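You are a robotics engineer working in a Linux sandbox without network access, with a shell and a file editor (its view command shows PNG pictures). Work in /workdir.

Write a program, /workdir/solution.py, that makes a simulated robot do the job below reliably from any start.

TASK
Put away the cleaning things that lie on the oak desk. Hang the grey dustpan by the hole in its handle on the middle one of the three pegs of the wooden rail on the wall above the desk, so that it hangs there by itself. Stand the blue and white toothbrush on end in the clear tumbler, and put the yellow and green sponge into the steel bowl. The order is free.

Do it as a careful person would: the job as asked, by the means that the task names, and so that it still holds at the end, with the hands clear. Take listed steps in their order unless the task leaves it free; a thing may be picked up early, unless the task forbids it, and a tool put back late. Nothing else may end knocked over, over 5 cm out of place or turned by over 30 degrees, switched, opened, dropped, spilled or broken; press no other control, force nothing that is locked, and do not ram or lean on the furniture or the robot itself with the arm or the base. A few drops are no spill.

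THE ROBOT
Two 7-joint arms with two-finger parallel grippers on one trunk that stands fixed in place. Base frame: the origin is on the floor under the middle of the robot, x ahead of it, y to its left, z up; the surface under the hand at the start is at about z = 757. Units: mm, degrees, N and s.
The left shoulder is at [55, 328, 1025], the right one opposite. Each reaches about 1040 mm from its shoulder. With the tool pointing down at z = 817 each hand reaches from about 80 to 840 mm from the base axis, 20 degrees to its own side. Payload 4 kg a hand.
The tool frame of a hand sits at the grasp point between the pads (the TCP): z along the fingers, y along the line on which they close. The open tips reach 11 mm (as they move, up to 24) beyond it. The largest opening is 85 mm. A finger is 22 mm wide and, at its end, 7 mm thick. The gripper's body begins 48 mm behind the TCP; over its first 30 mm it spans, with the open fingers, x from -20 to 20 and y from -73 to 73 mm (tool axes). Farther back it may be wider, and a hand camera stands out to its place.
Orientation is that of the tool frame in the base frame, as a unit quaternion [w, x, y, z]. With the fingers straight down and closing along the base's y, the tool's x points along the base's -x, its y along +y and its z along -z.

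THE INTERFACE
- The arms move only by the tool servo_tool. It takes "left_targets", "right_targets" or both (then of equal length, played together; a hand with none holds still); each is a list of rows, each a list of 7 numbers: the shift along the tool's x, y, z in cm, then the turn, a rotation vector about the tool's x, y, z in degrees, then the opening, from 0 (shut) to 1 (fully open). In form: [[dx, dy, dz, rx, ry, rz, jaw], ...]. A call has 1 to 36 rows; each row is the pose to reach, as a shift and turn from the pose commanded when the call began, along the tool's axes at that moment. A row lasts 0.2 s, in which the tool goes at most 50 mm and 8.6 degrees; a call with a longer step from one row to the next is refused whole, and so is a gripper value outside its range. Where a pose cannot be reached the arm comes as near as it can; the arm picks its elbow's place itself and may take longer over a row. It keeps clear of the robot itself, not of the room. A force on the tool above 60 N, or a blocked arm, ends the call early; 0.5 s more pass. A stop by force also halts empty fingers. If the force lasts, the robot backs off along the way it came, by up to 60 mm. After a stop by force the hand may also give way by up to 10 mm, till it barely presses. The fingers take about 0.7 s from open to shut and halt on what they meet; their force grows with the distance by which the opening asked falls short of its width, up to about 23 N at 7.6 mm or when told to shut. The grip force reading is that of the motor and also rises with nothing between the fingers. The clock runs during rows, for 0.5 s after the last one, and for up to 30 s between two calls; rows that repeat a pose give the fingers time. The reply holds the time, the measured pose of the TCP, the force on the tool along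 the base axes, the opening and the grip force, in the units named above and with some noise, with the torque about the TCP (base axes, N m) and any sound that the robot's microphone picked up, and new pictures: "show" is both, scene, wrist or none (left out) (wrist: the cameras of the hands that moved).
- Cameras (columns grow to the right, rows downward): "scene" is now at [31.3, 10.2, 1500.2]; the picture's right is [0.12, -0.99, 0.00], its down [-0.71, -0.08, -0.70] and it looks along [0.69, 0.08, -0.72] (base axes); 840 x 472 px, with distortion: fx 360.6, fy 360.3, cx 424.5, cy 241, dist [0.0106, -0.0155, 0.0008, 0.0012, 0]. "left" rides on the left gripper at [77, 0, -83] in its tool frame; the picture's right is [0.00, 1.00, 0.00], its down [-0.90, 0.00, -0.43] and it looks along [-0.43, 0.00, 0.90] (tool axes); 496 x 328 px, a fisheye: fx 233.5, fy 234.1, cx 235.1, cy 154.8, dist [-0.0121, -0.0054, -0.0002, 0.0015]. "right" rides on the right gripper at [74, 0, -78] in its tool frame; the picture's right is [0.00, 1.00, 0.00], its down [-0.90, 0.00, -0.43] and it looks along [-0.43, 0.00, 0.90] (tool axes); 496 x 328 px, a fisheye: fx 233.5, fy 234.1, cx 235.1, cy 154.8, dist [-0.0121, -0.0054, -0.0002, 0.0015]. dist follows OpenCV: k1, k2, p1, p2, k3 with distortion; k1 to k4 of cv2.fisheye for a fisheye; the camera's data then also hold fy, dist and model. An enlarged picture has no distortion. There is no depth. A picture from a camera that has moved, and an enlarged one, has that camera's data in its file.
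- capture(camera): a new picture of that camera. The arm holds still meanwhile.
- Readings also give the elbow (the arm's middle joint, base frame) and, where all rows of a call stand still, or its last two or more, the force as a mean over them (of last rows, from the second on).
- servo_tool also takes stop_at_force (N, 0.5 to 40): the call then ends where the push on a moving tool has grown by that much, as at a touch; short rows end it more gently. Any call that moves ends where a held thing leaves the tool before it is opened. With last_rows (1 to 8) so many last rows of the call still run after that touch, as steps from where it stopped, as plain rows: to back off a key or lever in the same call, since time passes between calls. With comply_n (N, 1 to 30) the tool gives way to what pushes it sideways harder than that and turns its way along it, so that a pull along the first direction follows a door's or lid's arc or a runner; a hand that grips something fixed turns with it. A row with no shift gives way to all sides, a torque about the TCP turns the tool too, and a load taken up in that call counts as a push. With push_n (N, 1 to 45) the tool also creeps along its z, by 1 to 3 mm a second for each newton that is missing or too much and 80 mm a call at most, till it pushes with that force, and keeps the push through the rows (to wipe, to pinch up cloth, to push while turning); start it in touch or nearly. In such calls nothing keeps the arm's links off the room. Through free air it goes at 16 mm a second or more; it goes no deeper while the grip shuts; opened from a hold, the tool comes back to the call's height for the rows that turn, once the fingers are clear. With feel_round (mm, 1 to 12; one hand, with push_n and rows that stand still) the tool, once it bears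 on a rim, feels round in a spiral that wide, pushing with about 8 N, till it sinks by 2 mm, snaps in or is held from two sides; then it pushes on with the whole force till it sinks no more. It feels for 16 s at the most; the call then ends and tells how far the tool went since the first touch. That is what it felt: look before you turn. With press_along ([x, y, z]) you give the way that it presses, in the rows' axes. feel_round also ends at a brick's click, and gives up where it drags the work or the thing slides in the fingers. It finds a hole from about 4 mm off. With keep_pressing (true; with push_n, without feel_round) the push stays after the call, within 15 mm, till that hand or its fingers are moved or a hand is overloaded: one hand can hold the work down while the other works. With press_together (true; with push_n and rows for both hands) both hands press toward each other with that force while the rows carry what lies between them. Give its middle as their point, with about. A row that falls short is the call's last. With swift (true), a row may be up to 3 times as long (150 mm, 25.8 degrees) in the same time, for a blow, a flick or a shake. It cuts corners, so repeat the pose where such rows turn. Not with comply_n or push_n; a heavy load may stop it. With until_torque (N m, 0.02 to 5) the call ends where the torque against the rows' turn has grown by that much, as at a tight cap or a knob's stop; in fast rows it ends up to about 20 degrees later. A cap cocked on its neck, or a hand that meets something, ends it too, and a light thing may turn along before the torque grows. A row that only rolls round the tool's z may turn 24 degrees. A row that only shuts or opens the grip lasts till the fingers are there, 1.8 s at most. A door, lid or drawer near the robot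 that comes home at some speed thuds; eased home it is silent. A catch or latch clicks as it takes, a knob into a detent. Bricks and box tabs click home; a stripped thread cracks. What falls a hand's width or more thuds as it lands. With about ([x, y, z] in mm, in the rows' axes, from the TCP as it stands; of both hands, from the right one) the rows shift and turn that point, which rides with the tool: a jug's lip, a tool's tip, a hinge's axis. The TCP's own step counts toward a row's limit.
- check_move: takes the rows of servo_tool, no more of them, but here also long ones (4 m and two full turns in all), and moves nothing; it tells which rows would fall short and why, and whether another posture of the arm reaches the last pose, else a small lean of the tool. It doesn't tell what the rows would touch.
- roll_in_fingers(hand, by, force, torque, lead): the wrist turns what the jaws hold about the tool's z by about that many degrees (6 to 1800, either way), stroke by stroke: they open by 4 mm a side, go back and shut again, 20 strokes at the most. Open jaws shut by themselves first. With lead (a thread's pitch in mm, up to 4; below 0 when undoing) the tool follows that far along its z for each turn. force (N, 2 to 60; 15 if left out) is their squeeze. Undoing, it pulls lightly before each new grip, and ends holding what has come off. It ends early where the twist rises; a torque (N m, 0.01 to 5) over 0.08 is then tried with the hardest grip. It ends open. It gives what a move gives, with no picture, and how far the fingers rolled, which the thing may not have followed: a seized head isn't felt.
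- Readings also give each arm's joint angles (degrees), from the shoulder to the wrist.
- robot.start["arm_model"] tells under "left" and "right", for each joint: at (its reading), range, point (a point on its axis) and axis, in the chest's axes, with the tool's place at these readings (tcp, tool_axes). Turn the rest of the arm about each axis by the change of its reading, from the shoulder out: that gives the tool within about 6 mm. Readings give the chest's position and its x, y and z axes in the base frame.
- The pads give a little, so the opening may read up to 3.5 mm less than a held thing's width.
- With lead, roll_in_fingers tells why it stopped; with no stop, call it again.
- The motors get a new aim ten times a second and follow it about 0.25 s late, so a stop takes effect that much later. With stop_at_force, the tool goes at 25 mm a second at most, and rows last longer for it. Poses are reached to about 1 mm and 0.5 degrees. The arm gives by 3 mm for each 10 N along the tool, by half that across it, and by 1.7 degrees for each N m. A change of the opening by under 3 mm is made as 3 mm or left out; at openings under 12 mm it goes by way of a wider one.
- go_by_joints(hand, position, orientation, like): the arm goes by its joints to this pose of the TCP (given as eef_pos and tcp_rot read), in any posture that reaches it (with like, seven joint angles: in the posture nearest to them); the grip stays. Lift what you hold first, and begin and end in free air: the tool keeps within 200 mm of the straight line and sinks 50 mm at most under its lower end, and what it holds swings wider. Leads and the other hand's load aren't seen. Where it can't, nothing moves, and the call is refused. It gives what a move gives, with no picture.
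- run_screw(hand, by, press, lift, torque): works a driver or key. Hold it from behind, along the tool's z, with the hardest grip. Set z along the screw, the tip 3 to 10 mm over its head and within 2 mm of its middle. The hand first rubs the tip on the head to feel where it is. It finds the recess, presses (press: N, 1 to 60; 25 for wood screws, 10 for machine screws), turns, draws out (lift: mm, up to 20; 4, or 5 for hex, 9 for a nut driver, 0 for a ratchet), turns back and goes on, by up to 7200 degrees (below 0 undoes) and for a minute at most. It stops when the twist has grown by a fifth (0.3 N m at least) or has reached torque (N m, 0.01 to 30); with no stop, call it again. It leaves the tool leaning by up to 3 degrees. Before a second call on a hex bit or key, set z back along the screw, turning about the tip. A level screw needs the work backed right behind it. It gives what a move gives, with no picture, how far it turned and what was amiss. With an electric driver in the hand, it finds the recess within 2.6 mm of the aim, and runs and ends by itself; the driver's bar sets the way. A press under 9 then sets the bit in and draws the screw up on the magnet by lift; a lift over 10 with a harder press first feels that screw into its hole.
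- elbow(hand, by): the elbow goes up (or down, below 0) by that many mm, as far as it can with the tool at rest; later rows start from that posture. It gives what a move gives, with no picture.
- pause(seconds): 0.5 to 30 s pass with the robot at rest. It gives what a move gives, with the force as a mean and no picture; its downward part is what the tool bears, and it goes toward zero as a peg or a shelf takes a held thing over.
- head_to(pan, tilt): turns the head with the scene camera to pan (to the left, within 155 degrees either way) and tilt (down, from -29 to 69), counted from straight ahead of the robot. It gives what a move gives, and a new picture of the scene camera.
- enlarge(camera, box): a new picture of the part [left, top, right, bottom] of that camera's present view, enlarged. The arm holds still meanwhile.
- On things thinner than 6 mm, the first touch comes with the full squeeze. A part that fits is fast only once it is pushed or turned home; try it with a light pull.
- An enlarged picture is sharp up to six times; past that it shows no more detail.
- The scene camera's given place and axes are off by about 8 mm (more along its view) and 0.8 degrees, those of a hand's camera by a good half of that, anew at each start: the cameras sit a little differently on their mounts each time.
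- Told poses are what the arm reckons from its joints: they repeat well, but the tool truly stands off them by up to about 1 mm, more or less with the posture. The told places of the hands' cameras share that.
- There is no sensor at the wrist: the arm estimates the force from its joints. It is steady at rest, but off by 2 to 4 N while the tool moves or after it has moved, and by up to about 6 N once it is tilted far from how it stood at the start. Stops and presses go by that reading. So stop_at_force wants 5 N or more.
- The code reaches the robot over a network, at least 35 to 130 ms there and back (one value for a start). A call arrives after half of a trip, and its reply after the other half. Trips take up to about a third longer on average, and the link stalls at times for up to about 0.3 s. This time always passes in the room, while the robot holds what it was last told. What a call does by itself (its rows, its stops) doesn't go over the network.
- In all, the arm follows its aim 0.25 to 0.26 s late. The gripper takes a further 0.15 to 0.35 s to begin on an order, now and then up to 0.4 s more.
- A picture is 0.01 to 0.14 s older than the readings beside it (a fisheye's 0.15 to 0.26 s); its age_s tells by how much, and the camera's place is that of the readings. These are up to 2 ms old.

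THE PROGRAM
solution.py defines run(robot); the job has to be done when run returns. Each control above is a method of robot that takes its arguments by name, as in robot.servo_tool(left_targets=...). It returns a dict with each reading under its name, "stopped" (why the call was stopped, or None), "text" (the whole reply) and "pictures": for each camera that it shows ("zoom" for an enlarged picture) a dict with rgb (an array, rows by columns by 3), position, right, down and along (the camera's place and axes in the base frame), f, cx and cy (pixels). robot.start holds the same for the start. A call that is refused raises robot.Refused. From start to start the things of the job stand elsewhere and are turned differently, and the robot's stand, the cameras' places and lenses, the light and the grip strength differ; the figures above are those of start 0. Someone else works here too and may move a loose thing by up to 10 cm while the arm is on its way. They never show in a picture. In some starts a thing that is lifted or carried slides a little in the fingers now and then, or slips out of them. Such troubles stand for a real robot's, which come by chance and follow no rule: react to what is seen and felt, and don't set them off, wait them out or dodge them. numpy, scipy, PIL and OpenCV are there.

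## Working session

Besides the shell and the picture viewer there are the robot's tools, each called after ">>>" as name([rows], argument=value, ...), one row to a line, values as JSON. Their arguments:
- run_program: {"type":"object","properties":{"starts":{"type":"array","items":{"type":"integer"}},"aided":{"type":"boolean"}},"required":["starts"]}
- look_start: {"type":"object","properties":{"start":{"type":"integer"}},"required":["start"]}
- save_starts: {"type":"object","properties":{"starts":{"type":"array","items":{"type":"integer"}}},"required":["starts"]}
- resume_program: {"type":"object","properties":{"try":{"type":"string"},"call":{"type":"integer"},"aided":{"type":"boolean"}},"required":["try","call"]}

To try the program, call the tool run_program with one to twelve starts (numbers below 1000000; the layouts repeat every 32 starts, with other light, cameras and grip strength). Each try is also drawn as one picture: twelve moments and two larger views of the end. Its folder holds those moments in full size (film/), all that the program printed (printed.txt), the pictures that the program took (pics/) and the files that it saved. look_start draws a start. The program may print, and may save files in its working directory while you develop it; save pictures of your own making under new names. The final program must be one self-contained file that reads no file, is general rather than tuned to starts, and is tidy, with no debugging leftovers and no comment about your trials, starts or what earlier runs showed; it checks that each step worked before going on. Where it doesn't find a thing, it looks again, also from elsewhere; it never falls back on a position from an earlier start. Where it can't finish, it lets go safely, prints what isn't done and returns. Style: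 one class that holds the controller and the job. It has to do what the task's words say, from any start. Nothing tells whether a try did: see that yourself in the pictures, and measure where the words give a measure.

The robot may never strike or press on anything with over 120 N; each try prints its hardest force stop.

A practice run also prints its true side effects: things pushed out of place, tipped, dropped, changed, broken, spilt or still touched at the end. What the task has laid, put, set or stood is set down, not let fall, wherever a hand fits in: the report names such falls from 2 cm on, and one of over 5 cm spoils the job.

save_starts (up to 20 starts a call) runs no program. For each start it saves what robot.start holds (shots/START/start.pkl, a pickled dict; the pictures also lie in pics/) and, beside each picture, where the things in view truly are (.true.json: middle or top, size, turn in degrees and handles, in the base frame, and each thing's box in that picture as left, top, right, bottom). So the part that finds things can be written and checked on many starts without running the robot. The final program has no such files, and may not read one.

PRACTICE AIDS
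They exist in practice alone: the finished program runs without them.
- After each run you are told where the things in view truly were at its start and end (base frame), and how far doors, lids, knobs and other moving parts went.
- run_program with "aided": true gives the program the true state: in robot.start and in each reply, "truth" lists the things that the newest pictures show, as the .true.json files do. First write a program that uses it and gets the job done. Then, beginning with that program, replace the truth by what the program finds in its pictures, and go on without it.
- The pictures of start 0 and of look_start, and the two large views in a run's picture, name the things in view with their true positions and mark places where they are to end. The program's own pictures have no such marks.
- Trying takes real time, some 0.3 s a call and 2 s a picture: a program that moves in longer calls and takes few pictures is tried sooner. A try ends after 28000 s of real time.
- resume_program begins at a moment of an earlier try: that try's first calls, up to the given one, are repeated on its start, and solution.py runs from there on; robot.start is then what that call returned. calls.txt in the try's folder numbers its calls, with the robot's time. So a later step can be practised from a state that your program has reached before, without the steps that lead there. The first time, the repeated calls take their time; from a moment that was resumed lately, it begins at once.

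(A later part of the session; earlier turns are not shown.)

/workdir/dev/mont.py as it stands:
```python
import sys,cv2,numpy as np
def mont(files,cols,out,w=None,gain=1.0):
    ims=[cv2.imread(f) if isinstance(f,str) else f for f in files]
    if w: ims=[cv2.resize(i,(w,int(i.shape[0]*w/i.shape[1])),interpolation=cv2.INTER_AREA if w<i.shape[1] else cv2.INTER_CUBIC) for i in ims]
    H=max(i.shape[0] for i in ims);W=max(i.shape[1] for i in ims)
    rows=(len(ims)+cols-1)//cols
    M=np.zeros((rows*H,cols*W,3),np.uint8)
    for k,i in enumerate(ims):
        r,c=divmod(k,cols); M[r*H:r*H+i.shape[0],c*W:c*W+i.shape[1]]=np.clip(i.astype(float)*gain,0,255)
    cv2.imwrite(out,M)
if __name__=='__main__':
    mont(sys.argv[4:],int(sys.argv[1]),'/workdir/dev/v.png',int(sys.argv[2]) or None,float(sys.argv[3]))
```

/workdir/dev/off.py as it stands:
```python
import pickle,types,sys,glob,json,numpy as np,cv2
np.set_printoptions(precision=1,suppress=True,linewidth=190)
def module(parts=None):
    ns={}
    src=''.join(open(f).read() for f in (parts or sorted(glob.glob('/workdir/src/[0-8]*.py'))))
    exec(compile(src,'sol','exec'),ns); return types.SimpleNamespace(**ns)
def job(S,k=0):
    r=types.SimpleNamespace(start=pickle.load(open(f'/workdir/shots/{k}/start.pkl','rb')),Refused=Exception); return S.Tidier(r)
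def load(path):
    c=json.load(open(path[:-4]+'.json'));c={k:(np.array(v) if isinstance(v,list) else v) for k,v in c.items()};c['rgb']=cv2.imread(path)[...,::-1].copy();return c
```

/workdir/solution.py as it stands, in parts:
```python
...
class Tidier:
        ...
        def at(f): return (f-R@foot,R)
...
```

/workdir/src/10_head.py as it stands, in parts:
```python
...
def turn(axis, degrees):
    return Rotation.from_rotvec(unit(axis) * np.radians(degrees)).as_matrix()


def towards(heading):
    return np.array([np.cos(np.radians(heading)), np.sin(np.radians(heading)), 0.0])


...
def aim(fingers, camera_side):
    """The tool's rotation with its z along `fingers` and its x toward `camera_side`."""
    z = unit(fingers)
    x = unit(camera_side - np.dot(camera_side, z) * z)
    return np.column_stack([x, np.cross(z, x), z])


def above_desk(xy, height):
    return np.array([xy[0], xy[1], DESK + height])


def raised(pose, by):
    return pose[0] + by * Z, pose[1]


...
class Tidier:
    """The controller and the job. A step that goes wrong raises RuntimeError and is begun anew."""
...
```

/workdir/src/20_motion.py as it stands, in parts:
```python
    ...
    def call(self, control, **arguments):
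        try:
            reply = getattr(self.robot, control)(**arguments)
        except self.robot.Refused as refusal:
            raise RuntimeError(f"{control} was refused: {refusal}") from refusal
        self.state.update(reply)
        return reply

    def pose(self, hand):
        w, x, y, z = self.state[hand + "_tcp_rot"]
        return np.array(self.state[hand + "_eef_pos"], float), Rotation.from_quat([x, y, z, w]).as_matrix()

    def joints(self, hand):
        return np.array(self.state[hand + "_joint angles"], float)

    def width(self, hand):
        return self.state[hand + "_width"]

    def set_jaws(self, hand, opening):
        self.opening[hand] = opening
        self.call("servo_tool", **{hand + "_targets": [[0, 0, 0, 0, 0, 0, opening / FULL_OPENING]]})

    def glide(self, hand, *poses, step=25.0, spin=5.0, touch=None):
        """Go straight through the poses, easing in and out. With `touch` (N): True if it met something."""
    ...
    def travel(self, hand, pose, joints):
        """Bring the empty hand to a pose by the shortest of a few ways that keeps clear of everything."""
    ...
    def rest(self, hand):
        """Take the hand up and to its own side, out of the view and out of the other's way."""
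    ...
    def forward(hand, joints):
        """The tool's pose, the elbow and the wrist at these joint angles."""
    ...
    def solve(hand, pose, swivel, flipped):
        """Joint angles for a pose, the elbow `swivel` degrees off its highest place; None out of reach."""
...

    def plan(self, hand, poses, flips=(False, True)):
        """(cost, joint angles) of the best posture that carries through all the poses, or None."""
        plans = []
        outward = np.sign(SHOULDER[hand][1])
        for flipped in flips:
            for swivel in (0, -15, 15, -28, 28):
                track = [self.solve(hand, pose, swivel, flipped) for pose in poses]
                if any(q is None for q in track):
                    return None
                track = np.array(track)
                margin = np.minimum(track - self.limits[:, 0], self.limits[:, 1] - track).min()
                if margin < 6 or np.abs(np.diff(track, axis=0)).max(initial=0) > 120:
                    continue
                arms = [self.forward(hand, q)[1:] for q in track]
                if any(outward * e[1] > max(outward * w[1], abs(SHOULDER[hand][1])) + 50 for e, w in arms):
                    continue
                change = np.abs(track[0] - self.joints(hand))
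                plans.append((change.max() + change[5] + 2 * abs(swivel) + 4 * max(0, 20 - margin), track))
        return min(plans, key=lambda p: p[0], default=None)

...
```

View /workdir/dev/v.png

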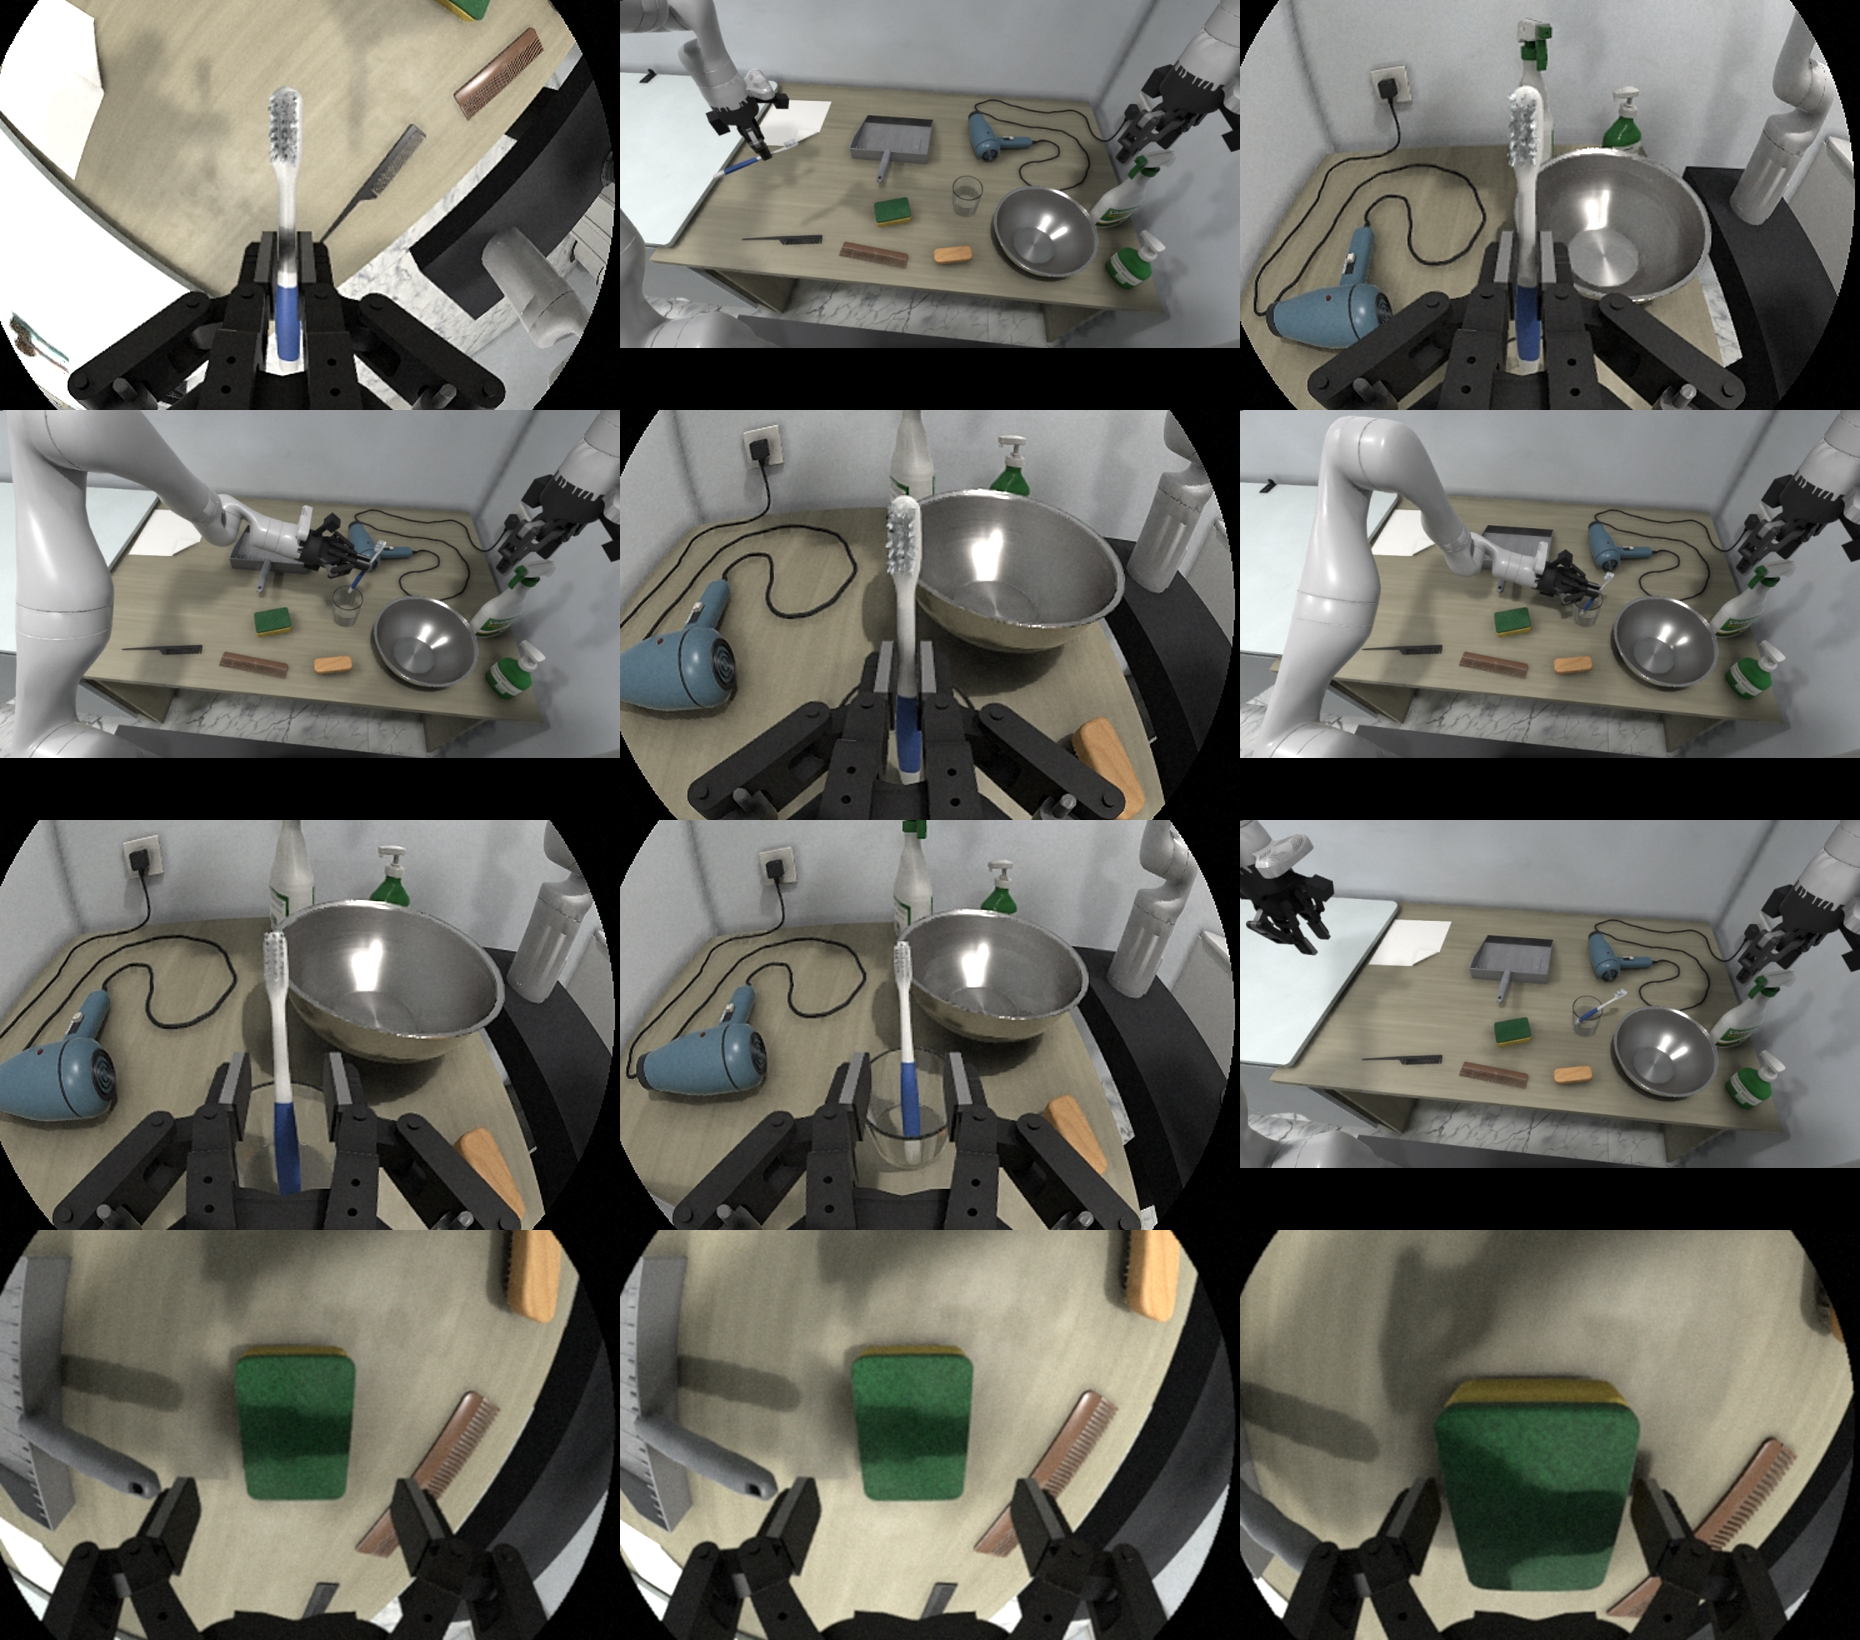

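```bash
cd /workdir; cat > dev/t4.py <<'EOF'
def run(robot):
    j=Tidier(robot)
    np.set_printoptions(precision=1,suppress=True,linewidth=170)
    def T(n):
        for t in j.state['truth']:
            if t['name']==n: return t
    def S(n):
        t=T(n); print('   ',None if t is None else [t.get(k) for k in ('centre','yaw','tilt','foot_top_z','handles')])
    def say(h,tag=''):
        p,R=j.pose(h); print(tag,'t',j.state['time_s'],p,'q',np.round(j.joints(h)),'el',j.state[h+'_elbow'],'w',j.width(h),j.state[h+'_grasp_force'],'F',j.state[h+'_wrist_force'],(j.state['stopped'] or '')[:60])
    cap=lambda c: j.call('capture',camera=c)
    j.rest('right'); j.rest('left'); j.call('head_to',pan=-12,tilt=20); top=np.array(T('middle peg')['top']); tip=top+[-34,0,-2]; j.wall=top[0]+50
    j.call('head_to',pan=5,tilt=52)
    def pan():
        t=T('dustpan'); b=towards(t['yaw']); return np.array(t['centre'])-82*b,t['yaw']
    def take(h,flips):
        j.set_jaws(h,85)
        for rep in range(2):
            c,hd=pan(); g=(above_desk(c,48),aim(-Z,-towards(hd))); pl=j.plan(h,[raised(g,60),g],flips)
            if rep==0: j.travel(h,raised(g,60),pl[1][0])
            else: j.glide(h,raised(g,60))
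            cap(h); say(h,'hover')
        j.set_jaws(h,50); j.glide(h,g,touch=8); cap(h); j.set_jaws(h,0); say(h,'grip'); cap(h); S('dustpan'); return g,hd
    c,hd=pan()
    if np.linalg.norm(c[:2]-[60,-329])>690:
        g,hd=take('left',(False,)); to=above_desk([520,min(c[1],180)],49)
        print(j.glide('left',(to,aim(-Z,-X)),touch=12)); say('left','dragged'); cap('left'); S('dustpan')
        j.set_jaws('left',60); j.glide('left',raised(j.pose('left'),90)); j.rest('left'); cap('scene')
    H=lambda yaw,p: aim(towards(yaw)*np.cos(np.radians(p))-Z*np.sin(np.radians(p)),Z)
    R=H(0,7); at=lambda s,dy=0,dz=0:(tip+R@np.array([-77+dz,dy,s]),R)
    h='right'; p=at(-120,40,30); pl=j.plan(h,[p],(True,)); j.travel(h,p,pl[1][0]); say(h,'rail'); cap(h)
    j.glide(h,at(-60,-30,20)); cap(h); j.call('enlarge',camera=h,box=[220,0,380,160]); j.glide(h,at(-60)); cap(h); j.call('enlarge',camera=h,box=[195,10,275,90])
    j.glide(h,at(-120)); cap('scene')
    g,hd=take(h,(True,)); b=towards(hd)
    P=lambda f:(above_desk(g[0],122*np.sin(np.radians(f))+48*np.cos(np.radians(f))+min(3,f/3)),turn(b,f)@g[1])
    j.glide(h,*[P(f) for f in range(5,31,5)],spin=3); say(h,'roll30'); S('dustpan')
    j.glide(h,*[P(f) for f in range(35,66,5)],spin=3); say(h,'roll65'); cap(h); S('dustpan')
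    j.glide(h,(above_desk(g[0],230),turn(b,72)@g[1]),(above_desk(g[0]+[20,0,0],330),H(hd+80,15))); say(h,'hang'); cap('scene'); S('dustpan')
    j.glide(h,(np.array([700,g[0][1]-40,1170.]),H(45,10)),at(-80,20,-10)); say(h,'front'); cap(h); cap('scene'); S('dustpan')
    j.glide(h,at(-50,0,-25)); cap(h)
    j.glide(h,at(-50)); cap(h); j.call('enlarge',camera=h,box=[195,10,275,90])
    j.glide(h,at(-25)); say(h,'near'); cap(h); j.call('enlarge',camera=h,box=[195,10,275,90]); S('dustpan')
EOF
cat src/10_head.py src/20_motion.py dev/t4.py > solution.py
```

```text
(no output)
```

>>> run_program(starts=[7,6], aided=true)

```text
start 7: the program crashed; ended at 48 s after 29 calls; force stops 0; side effects: dustpan is still touched; picture: runs/010_start7/film.png
truly, at the start (base frame, mm): dustpan middle [642.0, 100.0, 789.0], turned 0.0 degrees; middle peg top [932.0, -250.0, 1226.0], turned -90.0 degrees; toothbrush middle [428.0, 340.0, 765.0], turned 59.0 degrees; tumbler middle [455.0, -151.0, 803.0], turned 171.0 degrees; sponge middle [372.0, 70.0, 773.0]; steel mixing bowl middle [350.0, -330.0, 807.0], turned -90.0 degrees; surface spray bottle trigger middle [437.0, -501.0, 982.0], turned to -0.0 degrees (shut 0.0, open 20.0); soap dispenser pump middle [299.0, -525.0, 915.0], slid to -0.0 (shut 0.0, open 13.0); surface spray bottle middle [450.0, -535.0, 892.0], turned -70.0 degrees; tail comb middle [295.0, 330.0, 759.0], turned -82.0 degrees; soap dispenser middle [290.0, -530.0, 825.0], turned -150.0 degrees; nail brush middle [290.0, -120.0, 774.0], turned -78.0 degrees
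truly, at the end (base frame, mm): dustpan middle [687.0, 34.0, 892.0], turned 1.0 degrees; middle peg top [932.0, -250.0, 1226.0], turned -90.0 degrees; toothbrush middle [428.0, 340.0, 765.0], turned 59.0 degrees; tumbler middle [455.0, -151.0, 803.0], turned 171.0 degrees; sponge middle [372.0, 70.0, 773.0]; steel mixing bowl middle [350.0, -330.0, 807.0], turned -90.0 degrees; hair dryer middle [731.0, -262.0, 795.0], turned 15.0 degrees; comb middle [280.0, 80.0, 759.0], turned -96.0 degrees; nail brush middle [290.0, -120.0, 774.0], turned -78.0 degrees; tail comb middle [295.0, 330.0, 759.0], turned -82.0 degrees
truly, parts that move: surface spray bottle trigger turns from 0 (shut) to 20 (open) degrees: -0 at the start, -0 to -0 on the way, -0 at the end; soap dispenser pump slides from 0 (shut) to 13 (open) mm: -0 at the start, -0 to -0 on the way, -0 at the end; hair dryer switch slides from 0 (shut) to 20 (open) mm: -0 at the start, -0 to -0 on the way, -0 at the end
rail t 18.0 [ 773.1 -289.7 1192.2] q [  6.  22.   1. 105. -11. -29.   9.] el [214.0, -319.0, 1415.9] w 85.0 0.1 F [3.3, 3.6, 4.8] 
hover t 32.8 [560.4  99.9 864.9] q [  30.   61.  -34.   46. -150.  -79.  -54.] el [382.9, -153.8, 1229.0] w 85.0 0.2 F [-0.3, 1.4, 2.2] 
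hover t 34.7 [601.4  18.1 865.7] q [  20.   59.  -34.   52. -151.  -76.  -47.] el [396.9, -211.1, 1246.1] w 85.0 0.1 F [-0.8, -0.5, 2.1] 
grip t 41.4 [602.7  17.6 805.3] q [  20.   62.  -33.   56. -149.  -69.  -49.] el [410.0, -207.0, 1223.1] w 21.4 20.1 F [0.8, 0.4, 3.1] 
    [[684.0, 18.0, 789.0], 0.0, 0, [757.0, 821.0], [[566.0, 18.0, 806.0]]]
roll30 t 44.7 [602.1  17.4 862.7] q [  -6.   61.  -57.   75. -153.  -48.  -41.] el [423.9, -376.9, 1232.0] w 21.4 20.3 F [0.3, -1.4, 0.2] 
    [[684.0, 26.0, 848.0], 0.0, 30, [757.0, 938.0], [[565.0, 18.0, 864.0]]]
Traceback (most recent call last):
  File "solution.py", line 337, in run
    j.glide(h,*[P(f) for f in range(35,66,5)],spin=3); say(h,'roll65'); cap(h); S('dustpan')
    ~~~~~~~^^^^^^^^^^^^^^^^^^^^^^^^^^^^^^^^^^^^^^^^^^
  File "solution.py", line 134, in glide
    raise RuntimeError(stopped)
RuntimeError: stopped in row 14 (right hand): the arm was blocked (upper arm on something outside); the commanded pose is now the measured one

start 6: the program crashed; ended at 88 s after 48 calls; force stops 0; side effects: dustpan is still touched; picture: runs/010_start6/film.png
truly, at the start (base frame, mm): dustpan middle [692.0, 200.0, 789.0], turned 0.0 degrees; middle peg top [982.0, -150.0, 1226.0], turned -90.0 degrees; toothbrush middle [450.0, 450.0, 765.0], turned -49.0 degrees; tumbler middle [501.0, -46.0, 803.0], turned 94.0 degrees; sponge middle [452.0, 152.0, 773.0]; steel mixing bowl middle [400.0, -230.0, 807.0], turned -90.0 degrees; surface spray bottle trigger middle [487.0, -401.0, 982.0], turned to -0.0 degrees (shut 0.0, open 20.0); soap dispenser pump middle [349.0, -425.0, 915.0], slid to -0.0 (shut 0.0, open 13.0); surface spray bottle middle [500.0, -435.0, 892.0], turned -70.0 degrees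; soap dispenser middle [340.0, -430.0, 825.0], turned -150.0 degrees; tail comb middle [345.0, 430.0, 759.0], turned -82.0 degrees; comb middle [330.0, 180.0, 759.0], turned -96.0 degrees; hair dryer plug middle [800.0, -538.0, 897.0], turned -180.0 degrees; hair dryer switch middle [749.0, -185.0, 801.0], slid to -0.0 (shut 0.0, open 20.0)
truly, at the end (base frame, mm): dustpan middle [750.0, 56.0, 1079.0], turned -148.0 degrees; middle peg top [982.0, -150.0, 1226.0], turned -90.0 degrees; toothbrush middle [450.0, 450.0, 765.0], turned -49.0 degrees; tumbler middle [501.0, -46.0, 803.0], turned 94.0 degrees; sponge middle [452.0, 152.0, 773.0]; steel mixing bowl middle [400.0, -230.0, 807.0], turned -90.0 degrees; tail comb middle [345.0, 430.0, 759.0], turned -82.0 degrees; hair dryer middle [781.0, -162.0, 795.0], turned 15.0 degrees; hair dryer switch middle [749.0, -185.0, 801.0], slid to -0.0 (shut 0.0, open 20.0)
truly, parts that move: surface spray bottle trigger turns from 0 (shut) to 20 (open) degrees: -0 at the start, -0 to -0 on the way, -0 at the end; soap dispenser pump slides from 0 (shut) to 13 (open) mm: -0 at the start, -0 to -0 on the way, -0 at the end; hair dryer switch slides from 0 (shut) to 20 (open) mm: -0 at the start, -0 to -0 on the way, -0 at the end
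[-2.2, 2.2, 0.4] 
hover t 25.3 [610.1 200.1 865. ] q [  2.  46. -22.  75.  17.  62. 155.] el [360.9, 325.8, 1319.0] w 85.1 0.0 F [-2.5, 2.4, 1.1] 
grip t 31.6 [609.5 200.7 805.6] q [  2.  50. -20.  79.  19.  54. 153.] el [381.8, 322.1, 1296.1] w 22.0 33.3 F [-2.5, 1.6, 2.5] 
    [[692.0, 201.0, 789.0], 0.0, 0, [757.0, 821.0], [[573.0, 200.0, 806.0]]]
False
dragged t 36.1 [519.9 179.7 805.4] q [  6.  42. -19.  97.  18.  44. 146.] el [340.1, 308.0, 1338.2] w 21.7 34.1 F [-0.6, 2.4, 1.8] 
    [[602.0, 179.0, 789.0], 0.0, 0, [757.0, 821.0], [[484.0, 180.0, 806.0]]]
rail t 49.2 [ 822.8 -189.9 1191.7] q [ 46.  35.  47.  93.  -5. -20. -21.] el [234.9, -157.0, 1367.1] w 85.1 0.1 F [-3.3, 0.0, -1.3] 
hover t 64.8 [521.2 178.9 865.3] q [  40.   66.  -32.   34. -150.  -85.  -58.] el [357.0, -89.1, 1199.9] w 85.1 0.1 F [0.2, -0.7, -1.8] 
hover t 66.1 [521.1 179.  865. ] q [  40.   66.  -32.   34. -150.  -85.  -58.] el [357.0, -89.1, 1199.9] w 85.1 0.1 F [0.2, -0.7, -1.8] 
grip t 72.2 [520.7 178.6 804.9] q [  39.   69.  -32.   39. -149.  -77.  -60.] el [368.1, -88.1, 1180.1] w 21.7 34.6 F [-2.6, -0.1, 1.8] 
    [[603.0, 179.0, 789.0], 0.0, 0, [757.0, 821.0], [[484.0, 179.0, 806.0]]]
roll30 t 75.4 [520.9 180.  861.9] q [  15.   59.  -50.   72. -152.  -42.  -56.] el [410.0, -245.0, 1243.0] w 21.7 33.8 F [-1.0, -0.7, -3.1] 
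    [[603.0, 189.0, 848.0], 0.0, 30, [759.0, 936.0], [[485.0, 179.0, 863.0]]]
roll65 t 78.8 [521.1 178.2 892. ] q [  -8.   80.  -74.   91. -145.  -13.  -41.] el [467.3, -400.9, 1105.9] w 21.7 33.7 F [-1.1, -1.3, -3.5] 
    [[603.0, 196.0, 884.0], 2.0, 65, [757.0, 1011.0], [[485.0, 177.0, 893.0]]]
hang t 84.4 [ 540.8  179.1 1086.2] q [ -12.   63.  -80.   94. -156.   -5. -139.] el [422.2, -416.8, 1222.0] w 21.7 34.1 F [-1.8, 0.4, -3.1] 
    [[541.0, 177.0, 1002.0], -99.0, 77, [827.0, 1176.0], [[542.0, 187.0, 1121.0]]]
Traceback (most recent call last):
  File "solution.py", line 339, in run
    j.glide(h,(np.array([700,g[0][1]-40,1170.]),H(45,10)),at(-80,20,-10)); say(h,'front'); cap(h); cap('scene'); S('dustpan')
    ~~~~~~~^^^^^^^^^^^^^^^^^^^^^^^^^^^^^^^^^^^^^^^^^^^^^^^^^^^^^^^^^^^^^^
  File "solution.py", line 136, in glide
    raise RuntimeError(f"the {hand} hand fell short of its aim")
RuntimeError: the right hand fell short of its aim
```

```bash
cd /workdir/dev; cat > a3.py <<'EOF'
from off import *
from scipy.spatial.transform import Rotation
S=module(); j=job(S); X,Y,Z=np.eye(3)
def jac(h,q):
    (p,R),_,_=j.forward(h,q); J=[]
    for d in np.eye(7)*0.01:
        (p2,R2),_,_=j.forward(h,q+d); J.append(np.r_[p2-p,300*Rotation.from_matrix(R2@R.T).as_rotvec()]/0.01)
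    return np.array(J).T
def follow(h,q,poses,W=np.ones(7)):
    q=np.array(q,float); out=[]
    for P,Q in poses:
        for it in range(30):
            (p,R),_,_=j.forward(h,q); e=np.r_[P-p,300*Rotation.from_matrix(Q@R.T).as_rotvec()]; J=jac(h,q)
            d=W*(J.T@np.linalg.solve(J*W@J.T+1e-2*np.eye(6),e)); m=np.abs(d).max(); q=q+d*min(1,3/max(m,1e-9))
            if m<0.05: break
        out.append(q.copy())
    return np.array(out)
def roll(g,hd,fs):
    b=S.towards(hd); R0=S.aim(-Z,-b)
    return [(S.above_desk(g,122*np.sin(np.radians(f))+48*np.cos(np.radians(f))+min(3,f/3)),S.turn(b,f)@R0) for f in fs]
if __name__=='__main__':
    t=follow('right',[39,69,-32,39,-149,-77,-60],roll((521,179),0,range(5,66,5))); print(t[[5,12]])
    print('real [15,59,-50,72,-152,-42,-56] [-8,80,-74,91,-145,-13,-41]')
    t=follow('right',[20,62,-33,56,-149,-69,-49],roll((602,18),0,range(5,66,5))); print(t[[5,12]]); print('real [-6,61,-57,75,-153,-48,-41]')
    from a2 import seq
    for g in ((521,179),(602,18),(450,200),(440,50)):
      for sw in (-15,-28,-40):
        P=seq(g,0); q=j.solve('right',P[1],sw,True); t=follow('right',q,P[1:]); print(g,sw); print(np.c_[t,[j.forward('right',q)[1] for q in t]][[0,4,6,7,8,9]].round())
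EOF
python3 a3.py
```

```text
[[  15.    56.8  -47.1   74.1 -157.   -40.5  -53.6]
 [  -9.3   77.1  -72.1   92.5 -156.2  -12.2  -32.6]]
real [15,59,-50,72,-152,-42,-56] [-8,80,-74,91,-145,-13,-41]
[[  -4.8   57.6  -51.    75.6 -161.   -47.   -35.2]
 [ -26.6   79.8  -74.4   85.2 -168.2  -33.9  -11.7]]
real [-6,61,-57,75,-153,-48,-41]
(521, 179) -15
[[  53.   66.   16.   40.  165.  -75.  -42.  294.  -23. 1195.]
 [   4.   59.  -42.   91.  120.  -23.   33.  419. -307. 1244.]
 [  -5.   43.  -53.   99.   87.  -22.  -40.  348. -355. 1331.]
 [  18.   33.  -20.   88.   23.  -20.  -10.  278. -257. 1378.]
 [  38.   33.   24.   96.  -33.  -29.   15.  238. -189. 1379.]
 [  30.   47.   25.   71.  -35.  -18.   14.  327. -174. 1311.]]
(521, 179) -28
[[  56.   68.   30.   40.  151.  -77.  -37.  276.   -5. 1185.]
 [  19.   52.  -13.   91.   96.  -42.   44.  371. -219. 1286.]
 [  12.   35.  -23.   99.   80.  -41.  -44.  294. -278. 1371.]
 [  26.   32.   -7.   88.   33.  -22.  -24.  260. -230. 1382.]
 [  47.   36.   38.   96.  -26.  -26.    0.  227. -151. 1367.]
 [  35.   49.   35.   71.  -25.  -15.   -2.  321. -147. 1300.]]
(521, 179) -40
[[  59.   70.   43.   40.  140.  -80.  -33.  261.   11. 1170.]
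 [  33.   51.   10.   91.   85.  -56.   45.  335. -149. 1288.]
 [  28.   33.    0.   99.   75.  -53.  -47.  264. -222. 1378.]
 [  36.   32.    9.   88.   40.  -27.  -39.  240. -196. 1381.]
 [  53.   39.   50.   96.  -15.  -23.  -17.  219. -115. 1350.]
 [  38.   51.   43.   71.  -13.  -13.  -20.  318. -125. 1288.]]
(602, 18) -15
[[  40.   59.   17.   56.  164.  -66.  -24.  339.  -99. 1240.]
 [  -5.   56.  -23.   85.  122.  -50.   35.  406. -358. 1262.]
 [  -8.   38.  -22.   93.  101.  -57.  -55.  316. -364. 1357.]
 [  -3.   26.  -21.  100.   56.  -32.  -36.  246. -337. 1402.]
 [  38.   33.   24.   96.  -33.  -29.   15.  238. -189. 1379.]
 [  30.   47.   25.   71.  -35.  -18.   15.  327. -174. 1311.]]
(602, 18) -28
[[  45.   61.   32.   56.  150.  -69.  -17.  321.  -67. 1226.]
 [   7.   53.   -2.   85.  107.  -62.   42.  396. -288. 1276.]
 [   4.   37.   -3.   93.   93.  -67.  -51.  310. -311. 1363.]
 [  11.   25.   -1.  100.   58.  -39.  -44.  235. -294. 1406.]
 [  47.   36.   39.   96.  -25.  -25.   -0.  227. -149. 1367.]
 [  35.   49.   35.   71.  -25.  -15.   -3.  321. -146. 1299.]]
(602, 18) -40
[[  49.   64.   45.   56.  138.  -73.  -11.  307.  -41. 1207.]
 [  17.   54.   15.   85.   97.  -72.   44.  387. -229. 1270.]
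 [  14.   37.   13.   93.   87.  -75.  -49.  308. -267. 1359.]
 [  23.   26.   15.  100.   58.  -45.  -49.  228. -258. 1404.]
 [  53.   39.   50.   96.  -15.  -23.  -16.  220. -116. 1351.]
 [  38.   51.   43.   71.  -13.  -13.  -20.  318. -126. 1288.]]
(450, 200) -15
[[  60.   61.   17.   52.  164.  -69.  -46.  245.  -10. 1228.]
 [  -1.   65.  -61.  102.  126.   -2.   33.  441. -337. 1204.]
 [  -8.   82. -110.  109.  115.   39.  -39.  473. -388. 1082.]
 [  -3.   78. -111.   86.  136.   52.  -53.  472. -348. 1110.]
 [ -17.   78. -108.   96.  157.   85.  -73.  454. -450. 1111.]
 [ -12.   81. -105.   71.  160.   65.  -67.  467. -412. 1091.]]
(450, 200) -28
[[  65.   63.   31.   52.  151.  -71.  -39.  219.   11. 1215.]
 [  24.   48.  -14.  102.   81.  -38.   57.  345. -200. 1307.]
 [  12.   31.  -32.  109.   65.  -35.  -30.  273. -283. 1385.]
 [  26.   34.  -11.   86.   26.  -20.  -17.  269. -227. 1376.]
 [  44.   34.   34.   96.  -28.  -27.    5.  230. -162. 1372.]
 [  34.   49.   32.   71.  -29.  -15.    3.  323. -154. 1303.]]
(450, 200) -40
[[  69.   66.   44.   52.  139.  -75.  -34.  199.   29. 1197.]
 [  42.   48.   12.  102.   75.  -55.   52.  292. -121. 1308.]
 [  34.   28.   -1.  109.   65.  -49.  -40.  223. -219. 1397.]
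 [  38.   33.    9.   86.   38.  -25.  -38.  242. -185. 1376.]
 [  54.   40.   51.   96.  -14.  -23.  -18.  219. -113. 1349.]
 [  39.   52.   44.   71.  -12.  -13.  -21.  318. -124. 1287.]]
(440, 50) -15
[[  57.   47.   20.   86.  161.  -51.  -30.  229.  -72. 1313.]
 [  -8.   48.  -36.  117.   95.  -32.   65.  371. -374. 1305.]
 [ -20.   27.  -46.  122.   82.  -44.  -32.  242. -395. 1399.]
 [  -7.   29.  -34.   99.   46.  -25.  -23.  264. -354. 1392.]
 [  32.   31.   14.   96.  -37.  -32.   22.  246. -212. 1384.]
 [  26.   46.   17.   71.  -40.  -20.   24.  332. -194. 1316.]]
(440, 50) -28
[[  65.   50.   37.   86.  146.  -55.  -19.  195.  -34. 1293.]
 [  19.   43.    4.  117.   86.  -59.   66.  329. -237. 1335.]
 [  13.   22.   -1.  122.   80.  -64.  -30.  215. -293. 1415.]
 [  18.   26.    2.   99.   54.  -37.  -43.  236. -273. 1403.]
 [  49.   37.   42.   96.  -22.  -25.   -5.  225. -139. 1363.]
 [  36.   50.   38.   71.  -22.  -14.   -8.  320. -140. 1296.]]
(440, 50) -40
[[  72.   55.   50.   86.  134.  -61.  -11.  169.   -1. 1265.]
 [  33.   45.   24.  117.   82.  -72.   64.  309. -166. 1322.]
 [  30.   24.   20.  122.   78.  -73.  -31.  206. -246. 1411.]
 [  33.   27.   24.   99.   54.  -44.  -51.  224. -224. 1398.]
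 [  56.   42.   56.   96.   -8.  -22.  -26.  216.  -98. 1340.]
 [  40.   53.   47.   71.   -6.  -13.  -30.  317. -115. 1281.]]
```

```bash
cd /workdir; python3 - <<'EOF'
s=open('src/20_motion.py').read()
s=s.replace("def plan(self, hand, poses, flips=(False, True)):","def plan(self, hand, poses, flips=(False, True), swivels=(0, -15, 15, -28, 28)):").replace("for swivel in (0, -15, 15, -28, 28):","for swivel in swivels:")
open('src/20_motion.py','w').write(s)
s=open('dev/t4.py').read()
s=s.replace("pl=j.plan(h,[raised(g,60),g],flips)","pl=j.plan(h,[raised(g,60),g],flips,(-30,) if h=='right' else (0,15,-15))").replace("pl=j.plan(h,[p],(True,))","pl=j.plan(h,[p],(True,),(-15,))")
open('dev/t4.py','w').write(s)
EOF
cat src/10_head.py src/20_motion.py dev/t4.py > solution.py
```

```text
(no output)
```

>>> run_program(starts=[7,6], aided=true)

```text
start 7: the program ran to its end; ended at 65 s after 42 calls; force stops 0; side effects: dustpan is still touched; picture: runs/011_start7/film.png
truly, at the start (base frame, mm): dustpan middle [642.0, 100.0, 789.0], turned 0.0 degrees; middle peg top [932.0, -250.0, 1226.0], turned -90.0 degrees; toothbrush middle [428.0, 340.0, 765.0], turned 59.0 degrees; tumbler middle [455.0, -151.0, 803.0], turned 171.0 degrees; sponge middle [372.0, 70.0, 773.0]; steel mixing bowl middle [350.0, -330.0, 807.0], turned -90.0 degrees; surface spray bottle trigger middle [437.0, -501.0, 982.0], turned to -0.0 degrees (shut 0.0, open 20.0); soap dispenser pump middle [299.0, -525.0, 915.0], slid to -0.0 (shut 0.0, open 13.0); surface spray bottle middle [450.0, -535.0, 892.0], turned -70.0 degrees; tail comb middle [295.0, 330.0, 759.0], turned -82.0 degrees; soap dispenser middle [290.0, -530.0, 825.0], turned -150.0 degrees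; nail brush middle [290.0, -120.0, 774.0], turned -78.0 degrees
truly, at the end (base frame, mm): dustpan middle [873.0, -250.0, 1067.0], turned -177.0 degrees; middle peg top [932.0, -250.0, 1226.0], turned -90.0 degrees; toothbrush middle [428.0, 340.0, 765.0], turned 59.0 degrees; tumbler middle [455.0, -151.0, 803.0], turned 171.0 degrees; sponge middle [372.0, 70.0, 773.0]; steel mixing bowl middle [350.0, -330.0, 807.0], turned -90.0 degrees; hair dryer middle [731.0, -262.0, 795.0], turned 15.0 degrees; tail comb middle [295.0, 330.0, 759.0], turned -82.0 degrees; hair dryer cord middle [763.0, -420.0, 764.0]
truly, parts that move: surface spray bottle trigger turns from 0 (shut) to 20 (open) degrees: -0 at the start, -0 to -0 on the way, -0 at the end; soap dispenser pump slides from 0 (shut) to 13 (open) mm: -0 at the start, -0 to -0 on the way, -0 at the end
rail t 18.4 [ 773.3 -290.  1191.8] q [ 29.  23.  32. 106.   5. -29. -16.] el [211.0, -253.0, 1410.1] w 85.0 0.0 F [3.9, 3.5, 4.4] 
hover t 34.1 [560.5  99.9 865. ] q [ 53.  60.  36.  48. 149. -80. -26.] el [286.9, -43.1, 1233.0] w 85.0 0.0 F [0.5, 0.3, 2.4] 
hover t 35.4 [559.5 100.  864.5] q [ 53.  60.  36.  48. 149. -80. -27.] el [284.0, -40.9, 1233.0] w 85.0 0.0 F [0.8, -0.6, 2.8] 
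grip t 42.0 [560.   99.7 805.6] q [ 53.  63.  36.  52. 147. -73. -25.] el [291.0, -30.9, 1210.0] w 21.8 20.0 F [-0.5, 0.5, 2.5] 
    [[642.0, 100.0, 789.0], 0.0, 0, [757.0, 821.0], [[524.0, 101.0, 806.0]]]
roll30 t 45.5 [560.2 100.  862.6] q [ 39.  48.  19.  77. 127. -53.   4.] el [309.0, -135.9, 1303.8] w 21.8 19.8 F [0.2, -0.4, -0.9] 
    [[643.0, 110.0, 847.0], 0.0, 30, [757.0, 937.0], [[524.0, 100.0, 863.0]]]
roll65 t 48.9 [559.5 100.3 890.4] q [ 15.  54.  -3.  91.  94. -58.  49.] el [388.0, -250.1, 1275.0] w 21.4 19.9 F [-0.9, -2.7, 1.1] 
    [[642.0, 117.0, 883.0], 0.0, 65, [757.0, 1008.0], [[524.0, 101.0, 891.0]]]
hang t 54.6 [ 580.   100.  1087.5] q [ 12.  36.  -6.  94.  87. -57. -52.] el [302.1, -284.9, 1366.1] w 21.4 20.1 F [0.0, -0.4, -0.2] 
    [[580.0, 97.0, 1004.0], -99.0, 76, [829.0, 1179.0], [[582.0, 109.0, 1123.0]]]
front t 60.0 [ 809.1 -269.8 1146.4] q [ 26.  31.  28. 102.   0. -32. -14.] el [260.0, -236.8, 1382.9] w 21.4 20.1 F [2.4, 1.8, 3.1] 
    [[817.0, -269.0, 1063.0], 180.0, 83, [889.0, 1237.0], [[814.0, -269.0, 1183.0]]]
near t 65.0 [ 864.  -249.1 1149.9] q [ 27.  38.  28.  90.  -3. -27. -14.] el [294.0, -220.0, 1357.1] w 21.4 19.7 F [3.1, 3.6, 3.3] 
    [[873.0, -250.0, 1067.0], -177.0, 84, [892.0, 1241.0], [[868.0, -249.0, 1187.0]]]

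start 6: the program ran to its end; ended at 96 s after 57 calls; force stops 0; side effects: dustpan is still touched; picture: runs/011_start6/film.png
truly, at the start (base frame, mm): dustpan middle [692.0, 200.0, 789.0], turned 0.0 degrees; middle peg top [982.0, -150.0, 1226.0], turned -90.0 degrees; toothbrush middle [450.0, 450.0, 765.0], turned -49.0 degrees; tumbler middle [501.0, -46.0, 803.0], turned 94.0 degrees; sponge middle [452.0, 152.0, 773.0]; steel mixing bowl middle [400.0, -230.0, 807.0], turned -90.0 degrees; surface spray bottle trigger middle [487.0, -401.0, 982.0], turned to -0.0 degrees (shut 0.0, open 20.0); soap dispenser pump middle [349.0, -425.0, 915.0], slid to -0.0 (shut 0.0, open 13.0); surface spray bottle middle [500.0, -435.0, 892.0], turned -70.0 degrees; soap dispenser middle [340.0, -430.0, 825.0], turned -150.0 degrees; tail comb middle [345.0, 430.0, 759.0], turned -82.0 degrees; comb middle [330.0, 180.0, 759.0], turned -96.0 degrees; hair dryer plug middle [800.0, -538.0, 897.0], turned -180.0 degrees; hair dryer switch middle [749.0, -185.0, 801.0], slid to -0.0 (shut 0.0, open 20.0)
truly, at the end (base frame, mm): dustpan middle [927.0, -150.0, 1064.0], turned 177.0 degrees; toothbrush middle [450.0, 450.0, 765.0], turned -49.0 degrees; tumbler middle [501.0, -46.0, 803.0], turned 94.0 degrees; sponge middle [452.0, 152.0, 773.0]; steel mixing bowl middle [400.0, -230.0, 807.0], turned -90.0 degrees; tail comb middle [345.0, 430.0, 759.0], turned -82.0 degrees; hair dryer switch middle [749.0, -185.0, 801.0], slid to -0.0 (shut 0.0, open 20.0); hair dryer middle [781.0, -162.0, 795.0], turned 15.0 degrees; hair dryer cord middle [813.0, -320.0, 764.0]
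truly, parts that move: surface spray bottle trigger turns from 0 (shut) to 20 (open) degrees: -0 at the start, -0 to -0 on the way, -0 at the end; soap dispenser pump slides from 0 (shut) to 13 (open) mm: -0 at the start, -0 to -0 on the way, -0 at the end; hair dryer switch slides from 0 (shut) to 20 (open) mm: -0 at the start, -0 to -0 on the way, -0 at the end
hover t 24.1 [609.5 199.8 865.1] q [  2.  46. -22.  75.  17.  62. 154.] el [360.9, 325.2, 1319.1] w 85.1 0.0 F [-2.3, 1.2, 0.3] 
hover t 25.3 [610.4 199.9 864.7] q [  2.  46. -22.  75.  18.  63. 155.] el [362.2, 326.0, 1318.0] w 85.1 0.1 F [-2.6, 0.6, 1.3] 
grip t 31.7 [610.1 200.7 805. ] q [  2.  51. -21.  78.  19.  55. 153.] el [383.9, 324.1, 1294.0] w 21.7 34.0 F [-2.2, 1.0, 3.1] 
    [[692.0, 200.0, 789.0], 0.0, 0, [757.0, 821.0], [[573.0, 200.0, 806.0]]]
False
dragged t 36.0 [519.8 179.5 805.3] q [  6.  42. -20.  97.  19.  44. 146.] el [340.1, 307.9, 1338.1] w 21.7 34.0 F [-1.0, 2.0, 1.7] 
    [[602.0, 180.0, 789.0], 0.0, 0, [757.0, 821.0], [[483.0, 179.0, 806.0]]]
rail t 50.3 [ 822.8 -190.2 1191.9] q [ 34.  31.  27.  92. -23. -22.   7.] el [242.9, -211.9, 1384.9] w 85.1 0.2 F [-3.3, 0.1, -0.9] 
hover t 66.7 [520.2 179.6 865.1] q [ 57.  65.  36.  35. 148. -86. -37.] el [275.1, -14.1, 1199.8] w 85.1 0.0 F [-1.0, 1.6, -0.7] 
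hover t 67.9 [519.6 180.4 865.2] q [ 57.  64.  36.  36. 148. -85. -37.] el [271.2, -13.1, 1205.0] w 85.1 0.0 F [-1.5, 0.7, -1.6] 
grip t 73.7 [519.7 180.3 804.6] q [ 58.  68.  36.  40. 147. -78. -35.] el [273.0, -2.2, 1180.1] w 21.7 34.1 F [-3.2, 0.2, -1.5] 
    [[602.0, 180.0, 789.0], 0.0, 0, [757.0, 821.0], [[483.0, 180.0, 806.0]]]
roll30 t 76.7 [520.  179.2 863.9] q [ 47.  50.  19.  74. 128. -51.  -6.] el [282.9, -97.0, 1295.0] w 21.7 33.4 F [-1.4, 0.3, -3.7] 
    [[602.0, 187.0, 850.0], 0.0, 30, [759.0, 940.0], [[483.0, 179.0, 866.0]]]
roll65 t 80.1 [520.5 180.  889. ] q [ 21.  54.  -9.  92.  88. -49.  52.] el [377.8, -213.0, 1275.3] w 21.7 33.8 F [-0.5, -0.9, -3.0] 
    [[602.0, 195.0, 882.0], 0.0, 65, [757.0, 1007.0], [[483.0, 179.0, 890.0]]]
hang t 85.7 [ 538.9  181.  1087.4] q [ 16.  36. -17.  95.  81. -44. -48.] el [297.9, -267.9, 1366.2] w 21.7 34.1 F [-1.8, -0.4, -2.7] 
    [[540.0, 183.0, 1001.0], -98.0, 80, [826.0, 1176.0], [[540.0, 187.0, 1121.0]]]
front t 91.3 [ 857.5 -170.1 1146.3] q [ 41.  41.  39.  88. -14. -22. -12.] el [276.1, -153.1, 1339.1] w 21.7 33.7 F [-2.7, 0.3, -3.2] 
    [[870.0, -170.0, 1061.0], 178.0, 87, [888.0, 1234.0], [[859.0, -170.0, 1180.0]]]
near t 95.5 [ 913.8 -150.  1149.7] q [ 38.  48.  40.  73. -18. -14. -12.] el [313.9, -140.9, 1302.0] w 21.7 33.6 F [-2.3, 1.2, -3.0] 
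    [[927.0, -150.0, 1064.0], 177.0, 87, [891.0, 1237.0], [[915.0, -150.0, 1183.0]]]
```

```bash
cd /workdir; d=runs/011_start7/pics; ls $d | grep png | tr '\n' ' '; python3 dev/mont.py 4 496 1.3 $(ls $d/*right.png | sed -n '2,4p;10,14p') $(ls $d/*zoom.png)
```

```text
000_left.png 000_right.png 000_scene.png 003_scene.png 004_scene.png 008_right.png 010_right.png 011_zoom.png 013_right.png 014_zoom.png 017_scene.png 022_right.png 025_right.png 028_right.png 031_right.png 035_right.png 038_scene.png 041_right.png 042_scene.png 044_right.png 046_right.png 047_zoom.png 049_right.png 050_zoom.png 
```

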